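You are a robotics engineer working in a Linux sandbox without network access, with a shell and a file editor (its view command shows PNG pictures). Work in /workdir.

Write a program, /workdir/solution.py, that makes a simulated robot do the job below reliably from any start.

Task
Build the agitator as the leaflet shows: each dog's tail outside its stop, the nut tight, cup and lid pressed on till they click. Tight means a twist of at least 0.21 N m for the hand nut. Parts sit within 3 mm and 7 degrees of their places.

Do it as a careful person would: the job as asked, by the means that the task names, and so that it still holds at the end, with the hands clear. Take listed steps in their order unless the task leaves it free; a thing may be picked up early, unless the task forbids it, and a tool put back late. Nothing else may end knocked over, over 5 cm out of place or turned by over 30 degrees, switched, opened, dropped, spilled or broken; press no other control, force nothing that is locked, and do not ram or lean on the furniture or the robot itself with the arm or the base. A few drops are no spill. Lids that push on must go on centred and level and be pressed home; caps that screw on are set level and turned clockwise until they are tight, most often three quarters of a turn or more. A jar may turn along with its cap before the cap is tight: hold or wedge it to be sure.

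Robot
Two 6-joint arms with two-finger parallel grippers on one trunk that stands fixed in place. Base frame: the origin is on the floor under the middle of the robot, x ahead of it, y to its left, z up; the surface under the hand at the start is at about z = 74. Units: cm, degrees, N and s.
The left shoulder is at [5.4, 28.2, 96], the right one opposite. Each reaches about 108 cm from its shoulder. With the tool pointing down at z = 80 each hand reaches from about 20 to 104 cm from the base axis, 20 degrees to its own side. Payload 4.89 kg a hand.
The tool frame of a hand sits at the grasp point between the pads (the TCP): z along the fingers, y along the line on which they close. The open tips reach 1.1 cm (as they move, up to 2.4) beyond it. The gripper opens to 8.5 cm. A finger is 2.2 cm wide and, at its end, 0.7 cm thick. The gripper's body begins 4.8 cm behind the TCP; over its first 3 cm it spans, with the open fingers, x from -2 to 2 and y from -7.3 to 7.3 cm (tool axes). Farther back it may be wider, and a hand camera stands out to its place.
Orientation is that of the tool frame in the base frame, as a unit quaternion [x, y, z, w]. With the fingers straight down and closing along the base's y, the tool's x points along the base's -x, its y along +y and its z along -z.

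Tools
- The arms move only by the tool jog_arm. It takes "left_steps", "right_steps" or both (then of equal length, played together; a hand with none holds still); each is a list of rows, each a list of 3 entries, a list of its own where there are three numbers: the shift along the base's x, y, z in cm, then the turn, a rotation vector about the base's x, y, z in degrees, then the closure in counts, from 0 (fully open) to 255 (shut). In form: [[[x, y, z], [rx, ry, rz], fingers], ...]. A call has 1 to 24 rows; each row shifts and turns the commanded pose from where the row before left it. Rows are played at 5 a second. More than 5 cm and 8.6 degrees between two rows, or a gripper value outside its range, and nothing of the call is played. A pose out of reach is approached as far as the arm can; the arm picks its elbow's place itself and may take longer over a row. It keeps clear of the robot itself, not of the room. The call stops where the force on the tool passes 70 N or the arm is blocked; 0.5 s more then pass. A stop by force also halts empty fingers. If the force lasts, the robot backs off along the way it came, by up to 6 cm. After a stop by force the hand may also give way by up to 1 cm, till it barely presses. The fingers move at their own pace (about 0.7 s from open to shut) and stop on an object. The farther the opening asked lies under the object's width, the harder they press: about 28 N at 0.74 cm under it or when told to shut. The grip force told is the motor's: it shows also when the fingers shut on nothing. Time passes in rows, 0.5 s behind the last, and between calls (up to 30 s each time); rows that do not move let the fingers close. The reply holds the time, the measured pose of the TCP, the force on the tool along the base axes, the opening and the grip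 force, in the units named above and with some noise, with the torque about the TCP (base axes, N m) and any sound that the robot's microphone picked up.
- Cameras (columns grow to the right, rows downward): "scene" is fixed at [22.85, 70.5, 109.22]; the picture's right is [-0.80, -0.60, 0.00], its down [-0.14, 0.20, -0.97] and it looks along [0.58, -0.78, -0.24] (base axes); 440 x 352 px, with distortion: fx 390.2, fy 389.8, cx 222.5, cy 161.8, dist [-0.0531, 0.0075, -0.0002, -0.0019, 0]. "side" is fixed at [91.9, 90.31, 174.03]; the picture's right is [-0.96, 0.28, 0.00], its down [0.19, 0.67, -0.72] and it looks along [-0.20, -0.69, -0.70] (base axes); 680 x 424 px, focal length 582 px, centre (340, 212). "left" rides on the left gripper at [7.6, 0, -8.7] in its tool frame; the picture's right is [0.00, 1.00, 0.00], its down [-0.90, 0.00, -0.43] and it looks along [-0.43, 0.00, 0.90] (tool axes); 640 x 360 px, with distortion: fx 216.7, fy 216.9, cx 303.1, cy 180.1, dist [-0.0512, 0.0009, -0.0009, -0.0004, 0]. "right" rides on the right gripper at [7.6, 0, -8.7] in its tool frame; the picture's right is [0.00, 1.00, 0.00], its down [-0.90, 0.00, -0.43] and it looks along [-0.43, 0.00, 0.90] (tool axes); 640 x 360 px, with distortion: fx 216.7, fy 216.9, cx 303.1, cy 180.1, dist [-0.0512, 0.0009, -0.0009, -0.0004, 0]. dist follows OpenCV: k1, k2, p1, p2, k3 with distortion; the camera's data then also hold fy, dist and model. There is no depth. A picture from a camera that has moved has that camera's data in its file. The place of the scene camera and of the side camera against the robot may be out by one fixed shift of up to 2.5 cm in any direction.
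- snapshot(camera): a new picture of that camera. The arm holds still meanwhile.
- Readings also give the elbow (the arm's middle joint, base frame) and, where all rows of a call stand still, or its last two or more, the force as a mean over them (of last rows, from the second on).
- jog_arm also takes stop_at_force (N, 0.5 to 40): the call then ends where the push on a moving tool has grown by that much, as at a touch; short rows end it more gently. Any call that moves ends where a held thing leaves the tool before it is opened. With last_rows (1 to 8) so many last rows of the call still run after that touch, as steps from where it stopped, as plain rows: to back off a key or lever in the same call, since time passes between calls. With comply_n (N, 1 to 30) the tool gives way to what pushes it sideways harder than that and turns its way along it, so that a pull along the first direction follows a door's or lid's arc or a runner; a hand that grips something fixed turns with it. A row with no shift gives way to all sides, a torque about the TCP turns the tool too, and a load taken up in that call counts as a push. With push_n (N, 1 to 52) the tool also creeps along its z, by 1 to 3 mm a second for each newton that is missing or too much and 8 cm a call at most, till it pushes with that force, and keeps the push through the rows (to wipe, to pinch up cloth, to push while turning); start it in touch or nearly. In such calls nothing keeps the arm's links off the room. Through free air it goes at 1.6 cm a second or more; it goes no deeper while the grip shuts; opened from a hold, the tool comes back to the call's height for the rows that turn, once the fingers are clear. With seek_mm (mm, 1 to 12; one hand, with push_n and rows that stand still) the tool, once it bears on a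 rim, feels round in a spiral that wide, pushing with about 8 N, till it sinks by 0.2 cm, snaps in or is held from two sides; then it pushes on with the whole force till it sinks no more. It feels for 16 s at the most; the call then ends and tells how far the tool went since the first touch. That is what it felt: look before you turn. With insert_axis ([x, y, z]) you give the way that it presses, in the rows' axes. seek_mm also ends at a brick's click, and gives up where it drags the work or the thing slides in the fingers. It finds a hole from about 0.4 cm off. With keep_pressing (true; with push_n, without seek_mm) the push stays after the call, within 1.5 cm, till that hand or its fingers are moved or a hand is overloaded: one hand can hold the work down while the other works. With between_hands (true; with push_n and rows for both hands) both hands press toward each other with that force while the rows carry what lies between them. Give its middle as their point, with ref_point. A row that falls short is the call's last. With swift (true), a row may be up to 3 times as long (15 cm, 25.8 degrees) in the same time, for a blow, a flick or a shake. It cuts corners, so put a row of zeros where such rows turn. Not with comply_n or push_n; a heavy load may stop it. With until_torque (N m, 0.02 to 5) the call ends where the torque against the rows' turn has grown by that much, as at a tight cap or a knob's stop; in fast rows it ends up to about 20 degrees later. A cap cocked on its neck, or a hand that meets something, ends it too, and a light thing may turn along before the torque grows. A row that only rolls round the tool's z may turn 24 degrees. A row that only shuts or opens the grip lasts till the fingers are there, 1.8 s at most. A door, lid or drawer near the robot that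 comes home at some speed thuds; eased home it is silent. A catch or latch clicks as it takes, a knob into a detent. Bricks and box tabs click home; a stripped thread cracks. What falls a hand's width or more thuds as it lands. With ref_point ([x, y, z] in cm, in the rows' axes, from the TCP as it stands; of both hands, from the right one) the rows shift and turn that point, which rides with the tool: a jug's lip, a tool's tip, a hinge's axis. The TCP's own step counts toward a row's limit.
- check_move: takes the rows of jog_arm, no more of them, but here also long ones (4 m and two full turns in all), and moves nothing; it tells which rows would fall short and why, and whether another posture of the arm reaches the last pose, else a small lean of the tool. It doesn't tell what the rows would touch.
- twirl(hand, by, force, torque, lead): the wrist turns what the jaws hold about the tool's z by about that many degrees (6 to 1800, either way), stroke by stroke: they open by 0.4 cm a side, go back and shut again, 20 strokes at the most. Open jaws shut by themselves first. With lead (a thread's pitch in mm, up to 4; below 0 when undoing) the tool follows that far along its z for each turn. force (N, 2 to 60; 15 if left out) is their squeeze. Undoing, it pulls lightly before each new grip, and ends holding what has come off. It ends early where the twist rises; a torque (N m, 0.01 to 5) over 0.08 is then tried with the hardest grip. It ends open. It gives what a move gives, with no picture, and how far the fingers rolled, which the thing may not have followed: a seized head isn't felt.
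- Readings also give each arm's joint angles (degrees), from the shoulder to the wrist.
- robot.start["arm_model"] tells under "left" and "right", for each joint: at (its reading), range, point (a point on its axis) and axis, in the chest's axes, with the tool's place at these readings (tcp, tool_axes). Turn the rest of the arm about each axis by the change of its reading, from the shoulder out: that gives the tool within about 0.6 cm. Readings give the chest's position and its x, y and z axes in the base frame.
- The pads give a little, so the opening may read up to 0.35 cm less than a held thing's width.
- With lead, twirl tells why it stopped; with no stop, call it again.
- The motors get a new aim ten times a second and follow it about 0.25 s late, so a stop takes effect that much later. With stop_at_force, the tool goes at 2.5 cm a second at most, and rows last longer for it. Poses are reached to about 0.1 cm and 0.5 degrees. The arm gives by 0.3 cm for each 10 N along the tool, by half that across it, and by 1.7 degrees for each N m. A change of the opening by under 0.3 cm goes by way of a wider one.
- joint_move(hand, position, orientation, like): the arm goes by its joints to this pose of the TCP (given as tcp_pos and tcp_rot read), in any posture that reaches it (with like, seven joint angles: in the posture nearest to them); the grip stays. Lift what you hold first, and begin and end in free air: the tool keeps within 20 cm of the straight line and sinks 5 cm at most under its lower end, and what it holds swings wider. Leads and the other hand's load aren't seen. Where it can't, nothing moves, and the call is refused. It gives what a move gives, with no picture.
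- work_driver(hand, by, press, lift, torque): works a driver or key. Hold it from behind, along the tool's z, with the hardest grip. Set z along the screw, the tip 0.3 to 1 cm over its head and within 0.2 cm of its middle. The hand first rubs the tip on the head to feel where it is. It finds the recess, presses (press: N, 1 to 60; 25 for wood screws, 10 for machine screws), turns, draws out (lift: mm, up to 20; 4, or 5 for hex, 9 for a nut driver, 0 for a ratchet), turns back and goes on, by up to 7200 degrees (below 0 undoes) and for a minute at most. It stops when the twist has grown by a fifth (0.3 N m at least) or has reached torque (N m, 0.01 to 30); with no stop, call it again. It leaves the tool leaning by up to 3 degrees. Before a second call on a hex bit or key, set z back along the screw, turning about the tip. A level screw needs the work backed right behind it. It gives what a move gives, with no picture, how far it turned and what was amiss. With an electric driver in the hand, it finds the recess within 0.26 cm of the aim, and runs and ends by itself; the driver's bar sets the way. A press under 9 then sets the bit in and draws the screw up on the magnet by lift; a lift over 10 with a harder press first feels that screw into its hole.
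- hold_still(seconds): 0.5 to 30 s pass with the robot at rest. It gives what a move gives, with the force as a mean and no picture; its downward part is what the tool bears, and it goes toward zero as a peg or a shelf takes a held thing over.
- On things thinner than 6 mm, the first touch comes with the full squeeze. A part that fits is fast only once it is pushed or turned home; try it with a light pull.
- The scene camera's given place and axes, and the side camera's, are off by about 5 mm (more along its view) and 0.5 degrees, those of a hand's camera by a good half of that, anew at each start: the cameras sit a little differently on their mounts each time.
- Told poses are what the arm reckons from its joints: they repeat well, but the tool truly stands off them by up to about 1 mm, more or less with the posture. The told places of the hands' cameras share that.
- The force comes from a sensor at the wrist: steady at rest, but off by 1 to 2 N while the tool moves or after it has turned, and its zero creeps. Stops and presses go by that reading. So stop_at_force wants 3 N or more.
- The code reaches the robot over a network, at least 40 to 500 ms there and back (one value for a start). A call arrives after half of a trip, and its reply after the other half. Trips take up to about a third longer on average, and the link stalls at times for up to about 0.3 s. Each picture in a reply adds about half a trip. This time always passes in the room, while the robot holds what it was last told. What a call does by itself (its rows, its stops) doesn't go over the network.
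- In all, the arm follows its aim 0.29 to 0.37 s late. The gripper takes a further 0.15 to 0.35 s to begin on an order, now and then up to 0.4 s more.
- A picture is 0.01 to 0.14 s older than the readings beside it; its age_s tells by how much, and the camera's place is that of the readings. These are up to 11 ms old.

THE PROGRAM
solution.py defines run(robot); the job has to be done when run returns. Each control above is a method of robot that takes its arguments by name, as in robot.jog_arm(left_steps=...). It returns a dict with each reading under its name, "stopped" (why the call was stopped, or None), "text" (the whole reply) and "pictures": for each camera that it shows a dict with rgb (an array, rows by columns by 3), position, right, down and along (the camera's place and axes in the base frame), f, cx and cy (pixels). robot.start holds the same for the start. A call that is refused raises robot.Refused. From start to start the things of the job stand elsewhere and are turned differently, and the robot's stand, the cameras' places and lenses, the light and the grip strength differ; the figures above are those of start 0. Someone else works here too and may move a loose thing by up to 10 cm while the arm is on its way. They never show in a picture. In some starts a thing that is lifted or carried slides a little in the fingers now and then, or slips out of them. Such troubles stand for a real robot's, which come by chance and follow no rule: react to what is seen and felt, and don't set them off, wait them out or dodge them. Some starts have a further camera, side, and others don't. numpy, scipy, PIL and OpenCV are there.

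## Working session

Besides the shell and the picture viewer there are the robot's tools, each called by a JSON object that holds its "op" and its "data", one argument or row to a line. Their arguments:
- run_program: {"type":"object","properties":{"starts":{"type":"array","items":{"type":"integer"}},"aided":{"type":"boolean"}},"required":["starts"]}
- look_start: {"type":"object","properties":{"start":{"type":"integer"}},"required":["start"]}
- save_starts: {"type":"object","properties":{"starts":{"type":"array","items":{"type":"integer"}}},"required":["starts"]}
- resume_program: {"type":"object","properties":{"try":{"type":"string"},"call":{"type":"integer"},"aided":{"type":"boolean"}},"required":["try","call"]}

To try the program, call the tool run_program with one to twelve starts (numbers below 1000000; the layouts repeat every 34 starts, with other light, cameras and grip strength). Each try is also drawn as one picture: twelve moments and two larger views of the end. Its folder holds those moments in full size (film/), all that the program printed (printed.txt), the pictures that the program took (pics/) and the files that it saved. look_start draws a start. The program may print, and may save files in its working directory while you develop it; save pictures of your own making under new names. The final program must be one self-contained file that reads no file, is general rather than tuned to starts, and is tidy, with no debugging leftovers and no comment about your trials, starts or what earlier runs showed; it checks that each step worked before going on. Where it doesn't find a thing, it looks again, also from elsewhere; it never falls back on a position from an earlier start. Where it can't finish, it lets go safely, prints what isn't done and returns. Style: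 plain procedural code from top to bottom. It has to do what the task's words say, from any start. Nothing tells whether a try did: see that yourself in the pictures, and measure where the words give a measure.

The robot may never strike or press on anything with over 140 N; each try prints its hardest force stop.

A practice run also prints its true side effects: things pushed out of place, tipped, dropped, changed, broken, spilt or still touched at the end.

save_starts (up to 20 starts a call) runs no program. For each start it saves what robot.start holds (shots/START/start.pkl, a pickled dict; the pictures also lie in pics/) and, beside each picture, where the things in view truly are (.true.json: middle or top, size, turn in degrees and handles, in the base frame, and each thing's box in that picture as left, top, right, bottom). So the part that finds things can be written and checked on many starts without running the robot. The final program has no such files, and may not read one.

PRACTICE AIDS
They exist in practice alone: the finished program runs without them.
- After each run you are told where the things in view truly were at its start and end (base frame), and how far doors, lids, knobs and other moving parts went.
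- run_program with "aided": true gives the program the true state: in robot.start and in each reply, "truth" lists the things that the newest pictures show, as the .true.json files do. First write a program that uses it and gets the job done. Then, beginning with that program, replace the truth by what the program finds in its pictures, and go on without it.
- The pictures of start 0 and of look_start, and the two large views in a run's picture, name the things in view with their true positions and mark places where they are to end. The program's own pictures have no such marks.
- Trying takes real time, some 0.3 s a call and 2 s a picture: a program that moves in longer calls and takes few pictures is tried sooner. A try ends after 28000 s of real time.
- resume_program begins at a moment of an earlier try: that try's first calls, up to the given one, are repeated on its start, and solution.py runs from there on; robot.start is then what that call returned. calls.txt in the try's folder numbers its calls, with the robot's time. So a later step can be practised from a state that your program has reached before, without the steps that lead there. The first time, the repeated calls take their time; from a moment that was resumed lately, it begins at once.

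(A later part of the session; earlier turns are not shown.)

```bash
cd /workdir && cat src/a_model.py src/b_vision.py
```

```text
"""Builds the agitator: ring, auger, cam, four dogs, disc, nut, cup and lid."""
import itertools
from collections import namedtuple

import cv2
import numpy as np
from scipy.spatial.transform import Rotation

UP = np.array([0.0, 0.0, 1.0])
FLIP = np.diag([-1.0, 1.0, -1.0])
HANDS = ("left", "right")
state = {}


class Trouble(Exception):
    """A step did not work."""


class NoRoom(Trouble):
    """The gripper cannot get at a part."""


# ---------------------------------------------------------------- geometry

def turn(vector):
    return Rotation.from_rotvec(vector, degrees=True).as_matrix()


def turn_z(angle):
    c, s = np.cos(np.radians(angle)), np.sin(np.radians(angle))
    return np.array([[c, -s, 0.0], [s, c, 0.0], [0.0, 0.0, 1.0]])


def turn_vector(matrix):
    return Rotation.from_matrix(matrix).as_rotvec(degrees=True)


def wrap(angle, period=360.0):
    return (angle + period / 2) % period - period / 2


def bearing(vector):
    return float(np.degrees(np.arctan2(vector[1], vector[0])))


def flat_distance(a, b):
    return float(np.hypot(a[0] - b[0], a[1] - b[1]))


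def yaw_of(matrix):
    return bearing([matrix[0, 0] + matrix[1, 1], matrix[1, 0] - matrix[0, 1]])


def tilt_of(matrix):
    """What is left of a rotation without its yaw."""
    return matrix @ turn_z(-yaw_of(matrix))


def tool_rotation(heading, lean):
    """Fingers down, their tips leaning towards the heading; the camera is then behind them."""
    return turn_z(heading) @ turn([0.0, -lean, 0.0]) @ FLIP


# ---------------------------------------------------------------- shapes (cm)

def circle(radius, x=0.0, y=0.0, start=0.0, end=360.0):
    """Points of an outline and their outward normals; a radius below 0 makes a hole."""
    count = int(np.clip(abs(radius) * 20, 10, 72))
    angles = np.radians(np.linspace(start, end, count, endpoint=False))
    normals = np.stack([np.cos(angles), np.sin(angles)], 1)
    return np.array([x, y]) + abs(radius) * normals, np.sign(radius) * normals


def polyline(corners, spacing=0.25):
    points, normals = [], []
    for a, b in zip(np.array(corners[:-1]), np.array(corners[1:])):
        length = np.linalg.norm(b - a)
        count = int(length / spacing) + 2
        points.append(np.linspace(a, b, count))
        normals.append(np.tile([(b - a)[1] / length, -(b - a)[0] / length], (count, 1)))
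    return np.vstack(points), np.vstack(normals)


def square(half):
    corners = [(half, half), (-half, half), (-half, -half), (half, -half), (half, half)]
    return polyline(corners if half > 0 else corners[::-1])


def quarters(points):
    return [np.array(points) @ turn_z(90 * k).T for k in range(4)]


STUD_TOP, PIN_RADIUS, PIN_TOP, PLATE_TOP, DOG_HEIGHT, TAIL_ANGLE = 23.8, 2.6, 1.55, 0.4, 1.8, 67.0
PINS = quarters([PIN_RADIUS, 0.0, 0.0])
HEAD = circle(0.6, start=48, end=325)
TAIL = polyline([(0.45, -0.42), (1.78, -0.155), (1.78, 0.155), (0.45, 0.42)], 0.2)
DOG_SOLIDS = [(x, 0, 0, r, 0, DOG_HEIGHT) for x, r in ((0, 0.6), (0.7, 0.36), (1.2, 0.26), (1.6, 0.18))]
FINS = [line @ turn_z(45).T for side in (-0.25, 0.25)
        for ends in ([(3.4, side, 8.53), (5.8, side, 6.29)], [(6.3, side, 5.87), (10.2, side, 2.93)])
        for line in quarters(ends + [(0.03, side, 0)])]


def upturned(kind, radius, height):
    return dict(lie=(kind, turn([180, 0, 0]), (0, 0, height)), solids=[(0, 0, 0, radius, 0, height)])


def lying(kind, radius, height, tilt=90):
    rotation = turn([0, tilt, 0])
    return dict(lie=(kind, rotation, rotation[0, 2] * np.array([-height / 2, 0, radius])),
                solids=[(0, 0, 0, np.hypot(radius, height / 2), 0, 2 * radius + height * rotation[2, 2])])


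# walls, and low walls that only count when seen from low down: (outline, top or None, bottom or None)
# lines: straight edges (end, end, side from which they show)
# solids, and bulk that the camera can see past: upright tubes (x, y, inner radius, outer radius, bottom, top)
# lie: for a part that has fallen over, its own kind, and how that is turned and shifted
# faint: how much more its edges count, since many of them lie grey on grey
SHAPES = {
    "base": dict(
        walls=[(circle(11.18), 0.45, None), (circle(3.0), 9.6, None), (circle(1.69), 18.85, 9.6),
               (square(0.68), 20.2, 19.1), (circle(0.385), 23.65, 20.25)],
        lines=FINS,
        solids=[(0, 0, 0, 11.18, 0, 0.45), (0, 0, 0, 3.0, 0, 9.6), (0, 0, 0, 1.69, 9.6, 18.85),
                (0, 0, 0, 0.68, 18.85, 20.2), (0, 0, 0, 0.385, 20.2, 23.8)],
        bulk=[(0, 0, 0, radius, 0, top)
              for radius, top in ((10.5, 0.6), (9.5, 0.9), (8, 1.3), (6.5, 2.2), (5, 4.5), (1.69, 19.1))]),
    "ring": dict(
        walls=[(circle(2.88), 0.85, 0.0), (circle(-1.81), 0.85, 0.0)],
        solids=[(0, 0, 1.81, 2.88, 0, 0.85)]),
    "auger": dict(
        walls=[(circle(4.38), 9.65, 8.2), (circle(-4.0), 9.65, 8.5), (circle(-1.73), 8.5, None)],
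        low_walls=[(circle(2.88), 8.2, 0.0), (circle(-1.73), None, 0.0)],
        solids=[(0, 0, 4.0, 4.38, 8.5, 9.65), (0, 0, 1.73, 4.38, 8.2, 8.5), (0, 0, 1.73, 2.88, 0, 8.2)],
        bulk=[(0, 0, 0, 4.55, 0, 8.0)]),
    "upturned auger": upturned("auger", 4.55, 9.65),
    "lying auger": lying("auger", 4.38, 9.65),
    "low lying auger": lying("auger", 2.88, 9.65, 76),
    "cam": dict(
        walls=[(circle(3.79), PLATE_TOP, 0.0), (square(1.045), 1.4, PLATE_TOP), (square(-0.74), 1.4, None)]
        + [(circle(0.19, x, y), PIN_TOP, PLATE_TOP) for x, y, _ in PINS],
        solids=[(0, 0, 0, 3.79, 0, PLATE_TOP), (0, 0, 0, 1.045, PLATE_TOP, 1.4)]
        + [(x, y, 0, 0.19, PLATE_TOP, PIN_TOP) for x, y, _ in PINS]),
    "dog": dict(
        walls=[((np.vstack([HEAD[0], TAIL[0]]), np.vstack([HEAD[1], TAIL[1]])), DOG_HEIGHT, 0.0),
               (circle(-0.245), DOG_HEIGHT, None), (circle(-0.35), None, 0.0)],
        solids=DOG_SOLIDS),
    "upturned dog": dict(
        lie=("dog", turn([180, 0, 0]), (0, 0, DOG_HEIGHT)), solids=DOG_SOLIDS),
    "lying dog": dict(
        lie=("dog", turn([0, 14.5, 0]) @ turn([-90, 0, 0]), (0, -DOG_HEIGHT / 2, 0.6)),
        solids=[(x, y, 0, 0.6, 0, top) for x, top in ((0, 1.2), (1.2, 0.8)) for y in (-0.4, 0.4)]),
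    "stray dog": dict(
        solids=[(0, 0, 0, 1.3, 0, DOG_HEIGHT)]),
    "disc": dict(
        walls=[(circle(3.69), 1.0, None), (circle(1.25), 2.15, 1.0), (circle(-0.41), 2.18, None)],
        solids=[(0, 0, 0, 3.69, 0.7, 1.0), (0, 0, 0, 1.25, 1.0, 2.15)]),
    "nut": dict(
        walls=[(circle(1.39), 1.5, 0.4), (circle(-0.41), 1.55, None)],
        low_walls=[(circle(0.8), 0.4, 0.0), (circle(-0.41), None, 0.0)],
        solids=[(0, 0, 0, 1.39, 0.4, 1.5), (0, 0, 0, 0.8, 0, 0.4)]),
    "upturned nut": dict(upturned("nut", 1.39, 1.55), faint=1.28),
    "lying nut": dict(lying("nut", 1.39, 1.55), faint=1.1),
    "cup": dict(
        walls=[(circle(4.73), 8.45, 0.0), (circle(-4.41), 8.45, 5.4)],
        low_walls=[(circle(-4.41), 5.0, 0.0)],
        solids=[(0, 0, 4.41, 4.73, 0, 8.45), (0, 0, 0, 4.73, 5.0, 5.4)]),
    "upturned cup": upturned("cup", 4.73, 8.45),
    "lying cup": lying("cup", 4.73, 8.45),
    "lid": dict(
        walls=[(circle(4.745), 0.88, None), (circle(1.3), 2.3, 0.88)],
        solids=[(0, 0, 0, 4.745, 0.5, 0.88), (0, 0, 0, 1.3, 0.88, 2.3)]),
    "rest": dict(
        walls=[(circle(1.47), 0.75, 0.0), (circle(-1.0), 0.75, 0.0)],
        solids=[(0, 0, 0, 1.47, 0, 0.75)]),
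    "leaflet": dict(
        walls=[], solids=[],
        lines=[np.array(ends + [UP]) for ends in ([(0, -21, 0), (0, 21, 0)], [(0, -21, 0), (9.65, -21, 26.5)],
                                                  [(0, 21, 0), (9.65, 21, 26.5)])]),
}


def new_thing(kind, position, yaw=0.0):
    """A thing's position is the middle of its underside; a dog's x axis runs along its tail."""
    state["named"] = state.get("named", 0) + 1
    return dict(name=state["named"], kind=kind, pos=np.array(position, float), rot=turn_z(yaw), place="table")


def own_kind(kind):
    return kind.split()[-1]


def as_modelled(thing):
    """A part that has fallen over, as its own kind with the pose of that."""
    if "lie" not in SHAPES[thing["kind"]]:
        return thing
    kind, rotation, offset = SHAPES[thing["kind"]]["lie"]
    return dict(thing, kind=kind, pos=thing["pos"] + thing["rot"] @ offset, rot=thing["rot"] @ rotation)


def described_as(part, kind):
    """The same part in the same pose, told as another of its kinds."""
    own = as_modelled(part)
    _, rotation, offset = SHAPES[kind].get("lie", (kind, np.eye(3), np.zeros(3)))
    return dict(own, kind=kind, pos=own["pos"] - own["rot"] @ rotation.T @ offset, rot=own["rot"] @ rotation.T)


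def radius_of(kind):
    return max([np.hypot(x, y) + outer for x, y, _, outer, _, _ in SHAPES[kind]["solids"]], default=0.0)


def top_of(kind):
    return max(solid[5] for solid in SHAPES[kind]["solids"])


def fingertip(width):
    """How far the fingertips stand beyond the TCP at this opening."""
    return float(np.sqrt(33.05 - (width / 2 - 0.57) ** 2) - 3.29)


def gripper_pieces(width):
    """Convex pieces of the gripper: a polygon in the tool's y and z, and a half width along x."""
    a, t = width / 2, fingertip(width)
    knee_y, knee_z = 6.3 + 0.07 * width, -6.3 - 0.28 * width
    side = [([(a, t), (a + 0.72, t), (a + 0.72, t - 3.75), (a, t - 3.75)], 1.1),
            ([(a + 0.7, t - 0.65), (a + 1.1, t - 0.65), (a + 1.15, t - 1.5), (a + 0.7, t - 1.5)], 0.75),
            ([(a + 0.7, t - 1.5), (a + 1.15, t - 1.5), (a + 1.4, t - 4.2), (a + 0.7, t - 4.2)], 1.3),
            ([(a + 0.1, t - 3.9), (a + 1.3, t - 4.0), (a + 3.1, t - 4.7), (a + 3.1, t - 5.4), (a + 0.1, t - 5.0)], 1.2),
            ([(a + 0.1, t - 4.9), (a + 1.3, t - 4.9), (2.0, -7.7), (0.7, -7.7)], 1.95),
            ([(a + 3.1, t - 4.9), (a + 1.5, t - 5.0), (knee_y - 2.2, knee_z), (knee_y, knee_z)], 1.0)]
    pieces = [(np.array(corners) * [sign, 1], half) for corners, half in side for sign in (1, -1)]
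    return pieces + [(np.array([(-3.0, -5.9), (3.0, -5.9), (3.6, -8.0), (-3.6, -8.0)]), 3.2)]


# ---------------------------------------------------------------- pictures

def slopes(image):
    """The strength of the edges in an image, and their direction as a vector at twice its angle."""
    gx, gy = (np.atleast_3d(cv2.Sobel(image, -1, *order, scale=0.125)) for order in ((1, 0), (0, 1)))
    return (gx * gx + gy * gy).sum(2), np.dstack([(gx * gx - gy * gy).sum(2), 2 * (gx * gy).sum(2)])


def edge_data(image):
    power, grain = slopes(image)
    noise = float(np.median(power)) + 0.05
    return dict(image=image, grain=grain / (power + 8 * noise)[..., None], noise=np.sqrt(noise))


def make_view(picture, hand):
    image = cv2.GaussianBlur(picture["rgb"].astype(np.float32), (0, 0), 0.7)
    view = dict(edge_data(image), hand=hand, lens=picture, tool=tool_pose(hand), width=opening(hand),
                pos=np.array(picture["position"], float),
                rot=np.array([picture["right"], picture["down"], picture["along"]], float).T)
    view["free"] = finger_mask(view)
    unclipped = image[image.max(2) < 250]
    white = np.median(unclipped[unclipped.sum(1) >= np.percentile(unclipped.sum(1), 92)], axis=0)
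    view["orange"] = dict(view, **edge_data(image[..., 0] - image[..., 2] * (white[0] / white[2])))
    return view


def suited(view, group):
    """The dogs stand out best where only the orange of a picture is kept."""
    return view["orange"] if own_kind(group[0]["kind"]) == "dog" else view


def camera_pose(view):
    error = state["camera_error"][view["hand"]]
    return view["pos"] + view["rot"] @ error[:3], view["rot"] @ turn(error[3:])


def to_pixels(view, local):
    lens = view["lens"]
    depth = np.maximum(local[..., 2], 0.5)
    x, y = np.clip(local[..., 0] / depth, -2.3, 2.3), np.clip(local[..., 1] / depth, -1.4, 1.4)
    k1, k2, p1, p2, k3 = map(float, lens.get("dist", [0] * 5))
    r = x * x + y * y
    scale = 1 + r * (k1 + r * (k2 + r * k3))
    return np.stack([lens["f"] * (x * scale + 2 * p1 * x * y + p2 * (r + 2 * x * x)) + lens["cx"],
                     lens.get("fy", lens["f"]) * (y * scale + p1 * (r + 2 * y * y) + 2 * p2 * x * y) + lens["cy"]], -1)


def project(view, points):
    position, rotation = camera_pose(view)
    return to_pixels(view, (points - position) @ rotation)


def sample(image, pixels, method=cv2.INTER_LINEAR):
    return cv2.remap(image, pixels.astype(np.float32), None, method)


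def free_mask(view, bodies):
    """1 where a picture shows none of the convex bodies, each given by its corners; 0 on them and at the border."""
    free = np.zeros(view["image"].shape[:2], np.uint8)
    free[1:-1, 1:-1] = 1
    for corners in bodies:
        cv2.fillConvexPoly(free, cv2.convexHull(np.round(project(view, corners)).astype(np.int32)), 0)
    return cv2.erode(free, np.ones((7, 7), np.uint8)).astype(np.float32)


def finger_mask(view):
    position, rotation = view["tool"]
    boxes = [np.array([(x, y, z) for x in (-half, half) for y, z in corners])
             for corners, half in gripper_pieces(view["width"])]
    return free_mask(view, [position + box @ rotation.T for box in boxes])


def past_things(view, things):
    """A view in which the tall ones among the things count as not seen."""
    tubes = []
    for thing in things:
        for x, y, _, outer, bottom, top in SHAPES[thing["kind"]]["solids"]:
            if thing["pos"][2] + top > state["board"] + 4:
                ends = [np.insert(circle(outer + 0.2, x, y)[0], 2, height, axis=1) for height in (bottom, top)]
                tubes.append(thing["pos"] + np.vstack(ends) @ thing["rot"].T)
    return dict(view, free=view["free"] * free_mask(view, tubes))


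def model_edges(kind, eye):
    """Points and directions of the edges that face an eye, in the thing's own frame."""
    points, directions = [], []

    def add_line(a, b, spacing):
        count = int(np.clip(np.linalg.norm(b - a) / spacing, 2, 20))
        points.append(a + np.outer((np.arange(count) + 1) / (count + 1), b - a))
        directions.append(np.tile((b - a) / np.linalg.norm(b - a), (count, 1)))

    low_walls = SHAPES[kind].get("low_walls", []) if eye[2] < 0.5 * np.hypot(*eye[:2]) else []
    for (outline, normals), top, bottom in SHAPES[kind]["walls"] + low_walls:
        facing = ((eye[:2] - outline) * normals).sum(1)
        along = np.stack([-normals[:, 1], normals[:, 0], 0 * facing], 1)
        for height, side in ((top, 1), (bottom, -1)):
            if height is not None:
                shown = (facing > 0) | (side * (eye[2] - height) > 0)
                points.append(np.insert(outline[shown], 2, height, axis=1))
                directions.append(along[shown])
        if None not in (top, bottom):
            for i in np.flatnonzero((facing > 0) != np.roll(facing > 0, 1)):
                spot = outline[i] + (outline[i - 1] - outline[i]) * facing[i] / (facing[i] - facing[i - 1])
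                add_line(np.append(spot, bottom), np.append(spot, top), 0.3)
    for a, b, side in SHAPES[kind].get("lines", []):
        if (eye - a) @ side > 0:
            add_line(a, b, 0.8)
    return np.vstack(points), np.vstack(directions)


def hidden(points, eye, things):
    """Which points lie behind one of the things."""
    result = np.zeros(len(points), bool)
    for thing in map(as_modelled, things):
        start = (points - thing["pos"]) @ thing["rot"]
        ray = (eye - points) @ thing["rot"]
        rise = np.where(abs(ray[:, 2]) < 1e-6, 1e-6, ray[:, 2])
        for x, y, inner, outer, bottom, top in SHAPES[thing["kind"]]["solids"]:
            ends = np.clip([(bottom + 0.03 - start[:, 2]) / rise, (top - 0.03 - start[:, 2]) / rise], 0, 1)
            enter, leave = ends.min(0), ends.max(0)
            offset = start[:, :2] - (x, y)
            nearest = np.clip(-(offset * ray[:, :2]).sum(1) / (ray[:, :2] ** 2).sum(1).clip(1e-9), enter, leave)
            radii = [np.hypot(*(offset + s[:, None] * ray[:, :2]).T) for s in (nearest, enter, leave)]
            result |= (leave > enter) & (radii[0] < outer - 0.04) & (np.maximum(*radii[1:]) > inner + 0.04)
    return result


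def visible_edges(view, group):
    """The edges of a group of things that a view should show, in the base frame."""
    eye = camera_pose(view)[0]
    points, directions = [], []
    for thing in map(as_modelled, group):
        p, d = model_edges(thing["kind"], (eye - thing["pos"]) @ thing["rot"])
        points.append(thing["pos"] + p @ thing["rot"].T)
        directions.append(d @ thing["rot"].T)
    points, directions = np.vstack(points), np.vstack(directions)
    others = [t for t in state["things"] if all(t["name"] != g["name"] for g in group)]
    shown = sample(view["free"], project(view, points)[None])[0] > 0.9
    shown &= ~hidden(points, eye, list(group) + others)
    return points[shown], directions[shown]


def pixel_normals(view, points, directions):
    pixels = project(view, points)
    along = project(view, points + 0.02 * directions) - pixels
    along /= np.linalg.norm(along, axis=1).clip(1e-9)[:, None]
    return pixels, np.stack([-along[:, 1], along[:, 0]], 1)


def find_edges(view, pixels, normals, reach):
    """How far along each normal the best edge lies (pixels), and how clear it is (0 to 1)."""
    steps = np.arange(-reach - 1, reach + 1.01, 0.25)
    line = pixels[:, None] + steps[None, :, None] * normals[:, None]
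    along = normals[:, None, ::-1] * [1, -1]
    profile = np.atleast_3d(sum(sample(view["image"], line + k * along, cv2.INTER_CUBIC) for k in (-0.9, 0, 0.9)) / 3)
    slope = np.linalg.norm(profile[:, 4:] - profile[:, :-4], axis=2)
    steps = steps[3:-3]
    peaks = (slope[:, 1:-1] >= slope[:, 2:]) & (slope[:, 1:-1] >= slope[:, :-2])
    merit = np.sqrt(slope[:, 1:-1]) * peaks * np.exp(-0.5 * (steps / reach) ** 2)
    best, rows = merit.argmax(1), np.arange(len(pixels))
    before, peak, after = (slope[rows, best + k] for k in range(3))
    offsets = steps[best] + 0.25 * np.clip(0.5 * (before - after) / np.minimum(before - 2 * peak + after, -1e-6), -1, 1)
    return offsets, (merit.max(1) > 0) * peak ** 3 / (peak ** 3 + (3.5 * view["noise"]) ** 3)


def pivot_of(group):
    """A group turns about its first member, a held part about the place where it is gripped."""
    return group[0]["pos"] + (group[0]["rot"] @ group[0]["grip"] if group[0]["place"] == "hand" else 0)


def displace(group, change):
    """Shifts (cm) and turns (degrees) a group of things."""
    pivot, rotation = pivot_of(group), turn(change[3:])
    for thing in group:
        thing["pos"] = pivot + change[:3] + rotation @ (thing["pos"] - pivot)
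        thing["rot"] = rotation @ thing["rot"]


def moved(group, change):
    """A displaced copy of a group."""
    copy = [dict(thing) for thing in group]
    displace(copy, change)
    return copy


def fit(views, groups, freedom, reaches=(3, 2, 1.5, 1.5), camera_freedom=(0,) * 6):
    """Moves the groups, and the camera on its mount, until their edges lie on those in the views.

    The freedoms are the expected errors: three in cm and three in degrees."""
    spread = np.concatenate([np.tile(freedom, len(groups)), camera_freedom]).astype(float)
    total = np.zeros(len(spread))
    for reach in reaches:
        rows, offsets, clarity = [np.zeros((0, len(spread)))], [[]], [[]]
        for view in views:
            eye, axes = camera_pose(view)
            for k, group in enumerate(groups):
                points, directions = visible_edges(view, group)
                if len(points) < 6:
                    continue
                pixels, normals = pixel_normals(view, points, directions)
                local = (points - eye) @ axes
                slope = np.stack([((to_pixels(view, local + 0.01 * axis) - pixels) * normals).sum(1) / 0.01
                                  for axis in np.eye(3)], 1)
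                row = np.zeros((len(points), len(spread)))
                row[:, 6 * k:6 * k + 3] = slope @ axes.T
                row[:, 6 * k + 3:6 * k + 6] = np.radians(np.cross(points - pivot_of(group), slope @ axes.T))
                row[:, -6:] = np.hstack([-slope, np.radians(np.cross(slope, local))])
                offset, clear = find_edges(suited(view, group), pixels, normals, reach)
                rows.append(row * spread)
                offsets.append(offset)
                clarity.append(clear)
        rows, offsets, clarity = np.vstack(rows), np.concatenate(offsets), np.concatenate(clarity)
        step = np.zeros(len(spread))
        for _ in range(6):
            weights = clarity / (1 + ((offsets - rows @ step) / (0.3 * reach)) ** 2)
            step = np.linalg.solve(rows.T @ (rows * weights[:, None]) + np.eye(len(spread)),
                                   rows.T @ (weights * offsets) - total)
        total += step
        for k, group in enumerate(groups):
            displace(group, (step * spread)[6 * k:6 * k + 6])
        state["camera_error"][views[0]["hand"]] += (step * spread)[-6:]


def agreement(view, group):
    """The share of a group's expected edges that the view shows, and how many were expected."""
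    points, directions = visible_edges(view, group)
    if len(points) < 6:
        return 0.0, 0
    offsets, clarity = find_edges(suited(view, group), *pixel_normals(view, points, directions), 2.5)
    return float(np.mean(clarity * np.exp(-0.5 * (offsets / 0.7) ** 2))), len(points)


def scan(views, group, changes):
    """A rough score for each of many small changes of a group's pose."""
    pivot, score, count = pivot_of(group), np.zeros(len(changes)), 15
    rotations = turn(changes[:, 3:]).transpose(0, 2, 1) if changes[:, 3:].any() else np.eye(3)
    for view in views:
        points, directions = (a[::1 + len(a) // 90] for a in visible_edges(view, group))
        if len(points) < 6:
            continue
        normals = pixel_normals(view, points, directions)[1]
        wanted = np.stack([normals[:, 0] ** 2 - normals[:, 1] ** 2, 2 * normals.prod(1)], 1)
        eye, axes = camera_pose(view)
        local = (points - pivot) @ (rotations @ axes) + ((pivot - eye + changes[:, :3]) @ axes)[:, None]
        pixels = to_pixels(view, local.astype(np.float32))
        score += ((sample(suited(view, group)["grain"], pixels) * wanted).sum(2) * sample(view["free"], pixels)).sum(1)
        count += len(points)
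    return score / count


def level_grid(span, spacing):
    steps = np.arange(-round(span / spacing), round(span / spacing) + 1) * spacing
    return np.array([(x, y, 0, 0, 0, 0) for x in steps for y in steps], float)


def follow(view, group, changes, freedom, tries=1, margin=0.02):
    """Fits a group from where it was expected, and from the likeliest changes if that is clearly better.

    Returns its agreement, and whether one of the changes was taken."""
    score, starts = scan([view], group, changes), [np.zeros(6)]
    scale = np.ptp(changes, axis=0).clip(1e-6)
    for _ in range(tries):
        starts.append(changes[score.argmax()])
        score[np.linalg.norm((changes - starts[-1]) / scale, axis=1) < 0.15] = -1
    results = []
    for start in starts:
        trial = moved(group, start)
        fit([view], [trial], freedom)
        size = start.any() + 2 * np.linalg.norm(start[:3]) + 0.1 * np.linalg.norm(start[3:])
        results.append((agreement(view, trial)[0] - margin * size, start.any(), trial))
    _, changed, best = max(results, key=lambda result: result[0])
    for thing, found in zip(group, best):
        thing.update(found)
    return agreement(view, group)[0], changed
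```

```bash
cd /workdir && cat src/e_find.py; ls runs/039_start163/pics | wc -l; ls runs/039_start167/pics | wc -l; ls dev
```

```text
# ---------------------------------------------------------------- finding the things

# the round edges (radius, height) that give each kind away, in the order in which they are sought
RIMS = dict(base=[(11.18, 0.45)], cup=[(4.6, 8.45)], auger=[(4.38, 9.65), (1.73, 8.5)], lid=[(4.745, 0.88)],
            disc=[(3.69, 1.0), (1.25, 2.15)], cam=[(3.79, 0.4), (0.85, 1.4)], ring=[(2.88, 0.85), (1.81, 0.85)],
            rest=[(1.47, 0.75), (1.0, 0.75)], nut=[(1.39, 1.5), (1.39, 0.4)], dog=[(0.6, 1.8)])
# where the hands look from, about the base: ahead, aside, heading, lean
LOOKOUTS = ((-4, 14, 0, 0), (-8, 8, -10, 30), (-8, 22, -70, 20), (-6, 32, 20, -15), (-6, 22, 80, 15), (-12, 20, 140, 0))
CAMERA_PLAY = (0.4, 0.4, 0.4, 0.5, 0.5, 0.5)
CELL, PAD_GIVE = 0.25, 0.07
UNSTEADY = ("disc", "lying auger", "low lying auger")
NEARBY = level_grid(0.6, 0.06)
# to be safe, the wall is taken to stand this close to the base until it has been seen
WALL_UNTIL_SEEN = 54


def level_map(centre, forward, ahead, aside):
    """The points of a level map; its columns run forward, its rows to the left."""
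    x, y = np.meshgrid(np.arange(-ahead, ahead, CELL), np.arange(-aside, aside, CELL))
    return (centre + np.dstack([x, y, 0 * x]) @ turn_z(forward).T).astype(np.float32)


def on_ground(points):
    """The points, lifted or lowered onto the board or the base's foot."""
    inside = radius_of("base") - np.linalg.norm((points - the("base")["pos"])[..., :2], axis=-1)
    return points + (state["board"] - points[..., 2] + np.where(inside > 0, 0.45 + 0.1 * inside, 0))[..., None] * UP


def from_above(view, points):
    pixels = project(view, points)
    return sample(view["image"], pixels), sample(view["free"], pixels)


def rim_map(views, points, kind, blur):
    """How well the views show the round edges of a kind at each place."""
    score = 0
    for radius, height in RIMS[kind]:
        grain, seen = 0, 0
        for view in views:
            image, free = from_above(view, points + height * UP)
            power, direction = slopes(image)
            grain = grain + direction * (free / (power + 8 * view["noise"] ** 2))[..., None]
            seen = seen + free
        count = int((radius + 3 * blur) / CELL) + 1
        x, y = np.mgrid[-count:count + 1, -count:count + 1][::-1] * CELL
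        band = np.exp(-0.5 * ((np.hypot(x, y) - radius) / blur) ** 2)
        band, angle = band / band.sum(), 2 * np.arctan2(y, x)
        match = sum(cv2.filter2D(grain[..., k], -1, band * wave(angle)) for k, wave in enumerate((np.cos, np.sin)))
        score = score + match / (cv2.filter2D(seen, -1, band) + 1.5)
    return score / len(RIMS[kind])


def colour_map(views, points):
    """The mean colour at each place, as a multiple of the board's."""
    board = level_map(state["middle"], state["forward"], 15, 40)[::4, ::4]
    total, seen = np.full(points.shape, 0.1), 0.1
    for view in views:
        plain, shown = from_above(view, board)
        if shown.sum() > 200:
            image, free = from_above(view, points)
            total += image / (np.median(plain[shown > 0.9], axis=0) + 2) * free[..., None]
            seen = seen + free[..., None]
    return (total / seen).astype(np.float32)


def peaks(score, points, count):
    best = (score == cv2.dilate(score, np.ones((7, 7)))) & (score > 0)
    return points[best][np.argsort(-score[best])[:count]]


def free_places(points, radius, but=None):
    """Where a part of this radius would not stand in a thing that is known."""
    free = np.ones(points.shape[:2], bool)
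    for thing in standing():
        x, y, _ = np.moveaxis((points - thing["pos"]) @ thing["rot"], 2, 0)
        if thing["kind"] == "leaflet":
            free &= (x < 0.5 - radius) | (abs(y) > 20.5 + radius)
        elif thing is but:
            free &= np.hypot(x, y) > 5 + radius
        elif thing["place"] == "table" or thing["kind"] == "base":
            size = 0.6 if own_kind(thing["kind"]) == "dog" else radius_of(thing["kind"])
            free &= np.hypot(x, y) > size + radius - 0.4
    return free


def merit(views, group):
    """The share of a group's edges that the views show, all in all."""
    shares, counts = np.array([agreement(view, group) for view in views]).T
    return float(shares @ counts / (counts.sum() + 20))


def settle_on(views, group, slack, reaches=(3, 2, 1.5)):
    """Turns and shifts a group on the board until it suits the nearest views; returns its merit."""
    views, kind = sorted(views, key=lambda view: np.linalg.norm(view["pos"] - group[0]["pos"]))[:8], group[0]["kind"]
    period = 360 if "lying" in kind else dict(base=90, cam=90, dog=360).get(kind, 0)
    options, shifts = [], level_grid(slack, 0.15)
    for yaw in np.unique(np.arange(-12, 12) * period / 24):
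        score = scan(views, moved(group, np.array([0, 0, 0, 0, 0, yaw])), shifts)
        options.append((score.max(), *shifts[score.argmax(), :5], yaw))
    starts = [max(options)]
    if "lying" in kind:
        starts.append(max(option for option in options if abs(wrap(option[-1] - starts[0][-1])) > 170))
    trials = [moved(group, np.array(start[1:])) for start in starts]
    for trial in trials:
        fit(views, [trial], (0.5, 0.5, 0, 0, 0, 5), reaches)
    for thing, found in zip(group, max(trials, key=lambda trial: merit(views, trial))):
        thing.update(found)
    return merit(views, group)


def find_base(views, points):
    """Moves the base, with what is built on it, to where the views show it; returns whether they do."""
    best, group = 0.25, assembly()
    for spot in peaks(rim_map(views, points, "base", 0.5), points, 3):
        trial = moved(group, np.array([*(spot - group[0]["pos"])[:2], 0, 0, 0, 0]))
        score = settle_on(views, trial, 0.3, (7, 5, 3, 2))
        if score > best:
            best = score
            for thing, found in zip(group, trial):
                thing.update(found)
    return best > 0.25


def find_strip(values, points, low, high, rim):
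    """The place and yaw at which a box of the map stands out most over a wider box; and by how much."""
    cells, options = np.dstack(np.mgrid[-100:101, -100:101][::-1] * CELL), []
    for yaw in range(-16, 17):
        spots = cells @ turn_z(yaw)[:2, :2]
        strip = ((spots > low) & (spots < high)).all(2)
        border = ((spots > np.add(low, rim[:2])) & (spots < np.add(high, rim[2:]))).all(2) & ~strip
        contrast = cv2.filter2D(values, -1, strip / strip.sum() - border / border.sum())
        options.append((contrast.max(), state["forward"] + yaw, tuple(points.reshape(-1, 3)[contrast.argmax()])))
    return max(options)


def find_leaflet(views, points):
    """The leaflet's foot shows as a long bright strip."""
    bright = np.where(free_places(points, 1.0), np.minimum(colour_map(views, points)[..., 0], 2.0), 1.0)
    _, yaw, spot = find_strip(bright, points, (0, -21), (3, 21), (-3, -3, 0, 3))
    leaflet = new_thing("leaflet", spot, yaw)
    fit(views, [[leaflet]], (1, 1, 0, 0, 0, 2), (8, 5, 3, 2))
    return leaflet


def find_wall(views):
    """A wall stands where the green bench ends on the right."""
    points = level_map(state["middle"] + turn_z(state["forward"]) @ [0, -60, -1], state["forward"], 35, 25)
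    colour = colour_map(views, points)
    green = np.clip(2 * colour[..., 1] / (colour[..., 0] + colour[..., 2]) - 1, 0, 0.25)
    contrast, yaw, spot = find_strip(green, points, (-16, 0), (16, 3), (0, -3, 0, 0))
    if contrast > 0.08:
        note_wall(spot, yaw)


def identify(views, part, kinds, slack):
    """Settles a part as each of the kinds, and keeps the one that suits the views best; returns its merit."""
    results = []
    for kind in kinds:
        trial = dict(part, kind=kind, pos=on_ground(part["pos"]), rot=np.eye(3))
        results.append((settle_on(views, [trial], slack) * SHAPES[kind].get("faint", 1), dict(trial)))
        if kind in UNSTEADY or flat_distance(trial["pos"], the("base")["pos"]) < radius_of("base") + radius_of(kind):
            fit(views, [[trial]], (0.3, 0.3, 0.3, 6, 6, 5), (5, 3, 2, 1.5))
            results.append((merit(views, [trial]) - 0.08, trial))
    score, best = max(results, key=lambda result: result[0])
    part.update(best)
    return score


def likely_places(views, points, kind):
    """How much each place looks like a part of a kind; the small parts are told by their colours."""
    views = [past_things(view, standing()) for view in views]
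    score = free_places(points, RIMS[kind][0][0], the("base"))
    if kind != "dog":
        score = score * rim_map(views, points, kind, 0.15)
    if kind not in ("dog", "rest", "nut"):
        return score
    red, _, blue = cv2.split(cv2.GaussianBlur(colour_map(views, points + 1.0 * UP), (0, 0), 1.5))
    orange = (red - blue) / (red + blue)
    specks = cv2.morphologyEx(np.maximum(orange, 0), cv2.MORPH_TOPHAT, np.ones((17, 17)))
    return score * dict(dog=specks - 0.3, rest=cv2.blur(orange, (11, 11)) > 0.04, nut=red < 0.8)[kind]


def find_parts(views, points):
    """Finds the parts that lie on the board, the large ones first."""
    points = on_ground(points)
    for kind in list(RIMS)[1:]:
        wanted = 4 if kind == "dog" else 1
        if len(standing(kind)) == wanted:
            continue
        found = [new_thing(kind, spot) for spot in peaks(likely_places(views, points, kind), points, wanted + 3)]
        kinds, slack = (["dog", "lying dog"], 0.9) if kind == "dog" else ([kind], 0.15)
        merits = [identify(views, part, kinds, slack) for part in found]
        for k in np.argsort(merits)[::-1]:
            if merits[k] > dict(rest=0.55, dog=0.3).get(kind, 0.4) and len(standing(kind)) < wanted \
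                    and all(flat_distance(found[k]["pos"], other["pos"]) > 1.1 for other in loose(kind)):
                state["things"].append(found[k])


def odd_places(views, points, kind):
    """How much something unknown of the size of a kind stands out from the board at each place."""
    colour = colour_map([past_things(view, standing()) for view in views], points + 0.5 * top_of(kind) * UP)
    odd = np.minimum(abs(np.log(colour + 0.02)).max(2), 0.4) * free_places(points, 1.0, the("base"))
    size = radius_of(kind) / CELL
    return cv2.GaussianBlur(odd, (0, 0), 0.6 * size) - cv2.GaussianBlur(odd, (0, 0), 1.2 * size)


def find_fallen(views, kind):
    """Finds a part however it lies."""
    state["things"] = [thing for thing in state["things"] if own_kind(thing["kind"]) != kind]
    points = on_ground(level_map(state["middle"], state["forward"], 35, 65))
    spots = list(peaks(likely_places(views, points, kind), points, 3))
    if kind != "nut":
        spots += list(peaks(odd_places(views, points, kind), points, 5))
    found = [new_thing(kind, spot) for spot in spots]
    kinds = [name for name in SHAPES if own_kind(name) == kind]
    merits = [identify(views, part, kinds, 0.5 * radius_of(kind)) for part in found]
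    if max(merits, default=0) > 0.4:
        state["things"].append(found[np.argmax(merits)])


def find_stray(view):
    """The outline of something orange on the assembly that is no seated dog, or None."""
    points = the("base")["pos"] + (SEAT["dog"] + 1.2) * UP + 0.3 * level_map(np.zeros(3), 0, 19, 19)
    image, free = from_above(past_things(view, standing("dog")), points)
    orange = (image[..., 0] - image[..., 2]) / (image[..., 0] + image[..., 2] + 1)
    count, labels = cv2.connectedComponents(((orange - np.median(orange)) * free > 0.17).astype(np.uint8))
    blobs = [points[labels == label] for label in range(1, count)]
    blobs = [blob for blob in blobs
             if len(blob) * (0.3 * CELL) ** 2 > 0.6 and flat_distance(blob.mean(0), the("base")["pos"]) < 4.4]
    return max(blobs, key=len, default=None)


def inspect(dog):
    """Looks at a dog from close by, to see how it lies."""
    view = look(go_over(dog["pos"] + DOG_HEIGHT * UP, 12))
    if identify([view], dog, ["dog", "lying dog"], 1.5) < 0.35:
        raise Trouble("a dog is not where it was")
    if dog["kind"] == "dog" and rim_brightness(view, dog) < 0.73:
        dog["kind"] = "upturned dog"
    dog["inspected"] = True


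def rim_brightness(view, dog):
    """How bright the rim of a dog's hole is, from 0 (the hole) to 1 (the head); underneath it is a dark chamfer."""
    rings = np.array([np.insert(radius * circle(1)[1], 2, DOG_HEIGHT, axis=1) for radius in (0.1, 0.32, 0.44)])
    pixels = project(view, dog["pos"] + rings @ dog["rot"].T)
    hole, rim, head = sample(view["image"], pixels, cv2.INTER_CUBIC)[..., 0].mean(1)
    return (rim - hole) / max(head - hole, 1.0)


def look_round(variation):
    """Pictures of the whole board, from other places for each variation."""
    views = []
    for own, side in zip(HANDS, (1, -1)):
        hand = own if own in state["hands"] else state["hands"][0]
        for k, (ahead, aside, heading, lean) in enumerate(LOOKOUTS):
            position = state["middle"] + turn_z(state["forward"]) @ [ahead, side * aside, 0]
            position += min(variation, 2) * 3.0 * turn_z(137.5 * (variation + k))[:, 0]
            position[2] = free_height() + 3.5
            rotation = tool_rotation(outward(hand, position) + side * heading, lean)
            for _ in range(40):
                if spare_reach(hand, position, rotation) < 3:
                    position -= turn_z(outward(hand, position))[:, 0]
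                elif not has_room(hand, position, rotation):
                    position += 0.05 * (state["middle"] - position) * [1, 1, 0]
            travel(hand, position, rotation)
            views.append(look(hand))
    return views


def calibrate(views, groups, lift=0.0):
    """Finds how each hand's camera sits on its mount, from things seen from several sides."""
    for reaches in ((7, 5, 3), (3, 2, 1.5)):
        for hand in state["hands"]:
            own = [view for view in views if view["hand"] == hand]
            fit(own, groups, (0.4, 0.4, lift, 0, 0, 2), reaches, CAMERA_PLAY)


def locate_base():
    """Finds the base roughly: from where the hands are, or else by looking out from higher up."""
    views = [look(hand) for hand in HANDS]
    centre = np.mean([tool_pose(hand)[0] for hand in HANDS], axis=0)
    centre[2], forward = state["board"], bearing(centre)
    base = new_thing("base", centre, forward)
    state["things"] = [base]
    points = level_map(centre + 15 * turn_z(forward)[:, 0], forward, 50, 80)
    for swing in (0, -25, 25, None):
        if find_base(views, points):
            state.update(middle=base["pos"].copy(), forward=bearing(base["pos"]))
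            state["hands"] = [hand for hand in HANDS if can_serve(hand)]
            note_wall(base["pos"] - WALL_UNTIL_SEEN * turn_z(state["forward"])[:, 1], state["forward"])
            if not state["hands"]:
                raise Trouble("the base is out of reach")
            return
        if swing is not None:
            views = []
            for hand in HANDS:
                position = state["arms"][hand]["root"] + 52 * turn_z(forward + swing)[:, 0]
                position[2] = state["board"] + 38
                move(hand, [(position, tool_rotation(forward + swing, 10))])
                views.append(look(hand))
    raise Trouble("the base is not to be seen")


def can_serve(hand):
    return spare_reach(hand, state["middle"] + 28 * UP, tool_rotation(outward(hand, state["middle"]), 40)) > 1


def go_over(spot, distance):
    """Brings a camera as steeply over a spot as it gets, at a distance; returns its hand."""
    options, things = [], standing()
    things_round = [thing for thing in things if flat_distance(thing["pos"], spot) > 2]
    for hand, swing, lean in itertools.product(state["hands"], range(-135, 136, 15), range(-30, 41, 10)):
        rotation = tool_rotation(outward(hand, spot) + swing, lean)
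        position = spot - rotation @ [7.6 - 0.2 * distance, 0, distance - 8.7]
        rise = max(0.0, free_height() + 3 - position[2])
        cost = pose_cost(hand, (position, rotation), rise, opening(hand), things, 2.0)
        if cost is not None and not hidden(spot[None] - UP, position + rotation @ [7.6, 0, -8.7], things_round)[0]:
            options.append((cost + abs(lean + 10) + 10 * (hand != state["busy"]), hand, position, rotation))
    if not options:
        raise NoRoom("no camera gets over the spot")
    _, hand, position, rotation = min(options, key=lambda option: option[0])
    travel(hand, position, rotation)
    return hand


def look_into():
    """A picture of the assembly from above."""
    return check_base(go_over(the("base")["pos"] + (free_height() - state["board"] - 4) * UP, 15))


def check_base(hand):
    """Looks whether the base still stands where it stood, and follows it if it has shifted a little."""
    view, group = look(hand), assembly()
    displace(group, np.array([0, 0, state["board"] - group[0]["pos"][2], 0, 0, 0]))
    if follow(view, group, NEARBY, (0.5, 0.5, 0.1, 0, 0, 0))[0] < 0.25:
        raise Trouble("the base is not where it was")
    return view


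def touch(height, radius):
    """Lowers shut fingers onto a round top over the base's middle; returns the hand and how high that top is."""
    hand, lean = upright_hand(the("base")["pos"] + max(height + 6, free_height() - state["board"] + 3) * UP, 0)
    rotation = tool_rotation(outward(hand, the("base")["pos"]), lean)
    offset = (height + min(radius, 1.1) * np.sin(np.radians(lean))) * UP - fingertip(0) * rotation[:, 2]
    ask_opening(hand, -1)
    travel(hand, the("base")["pos"] + offset + 3.5 * UP, rotation)
    check_base(hand)
    position = np.array([*the("base")["pos"][:2], state["board"]]) + offset
    settle(hand, position + 1.5 * UP, rotation, 0.1, 2)
    if not shift(hand, -3.0 * UP, 0.1, stop_at_force=4):
        raise Trouble("the fingers touched nothing over the base")
    return hand, height + tool_pose(hand)[0][2] - position[2]


def survey(variation):
    """Looks over the board and finds the base and all that is not built on it yet."""
    state["things"] = assembly()
    views = look_round(variation)
    if not find_base(views, level_map(state["middle"], state["forward"], 35, 65)):
        raise Trouble("the base is not to be seen")
    base = the("base")
    if not state["measured"]:
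        calibrate(views, [[base]], 1.0)
        state["board"] = state["middle"][2] = base["pos"][2]
        find_wall(views)
        seen_at = base["pos"].copy(), base["rot"].copy()
        hand, height = touch(STUD_TOP, 0.3)
        shift(hand, 3.0 * UP)
        state["board"] += height - STUD_TOP + PAD_GIVE
        base["pos"], base["rot"] = seen_at
        base["pos"][2] = state["middle"][2] = state["board"]
        calibrate(views, [[base]])
    points = level_map(state["middle"], state["forward"], 35, 65)
    state["things"].append(find_leaflet(views, points))
    find_parts(views, points)
    if not state["measured"]:
        calibrate(views, [[thing] for thing in standing() if SHAPES[thing["kind"]].get("walls")])
        state["measured"] = True
    return views
376
496
build.py
cal.py
dbg.py
dl.pkl
dr.pkl
dr2.pkl
draw.py
ed.py
fall.py
held.py
ins.py
lg.sh
m1.py
m2.py
m3.py
m4.py
met.py
off.py
p1.py
r.py
r1.py
rlib.py
short.py
sm.py
solution_034.py
solution_038.py
st.py
sv.py
sv2.py
t1.py
t10.py
t11.py
t12.py
t13.py
t14.py
t15.py
t16.py
t17.py
t18.py
t18b.py
t19.py
t2.py
t20.py
t21.py
t22.py
t23.py
t24.py
t25.py
t3.py
t30.py
t31.py
t32.py
t33.py
t34.py
t35.py
t36.py
t37.py
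t4.py
t40.py
t41.py
t42.py
t43.py
t44.py
t45.py
t46.py
t47.py
t48.py
t49.py
t5.py
t50.py
t51.py
t52.py
t53.py
t54.py
t55.py
t6.py
t7.py
t8.py
t9.py
vl.py
walls.pkl
wid.py
x1.py
x2.py
x3.py
x4.py
x5.py
x6.py
x7.py
x8.py
x9.py
xlib.py
```

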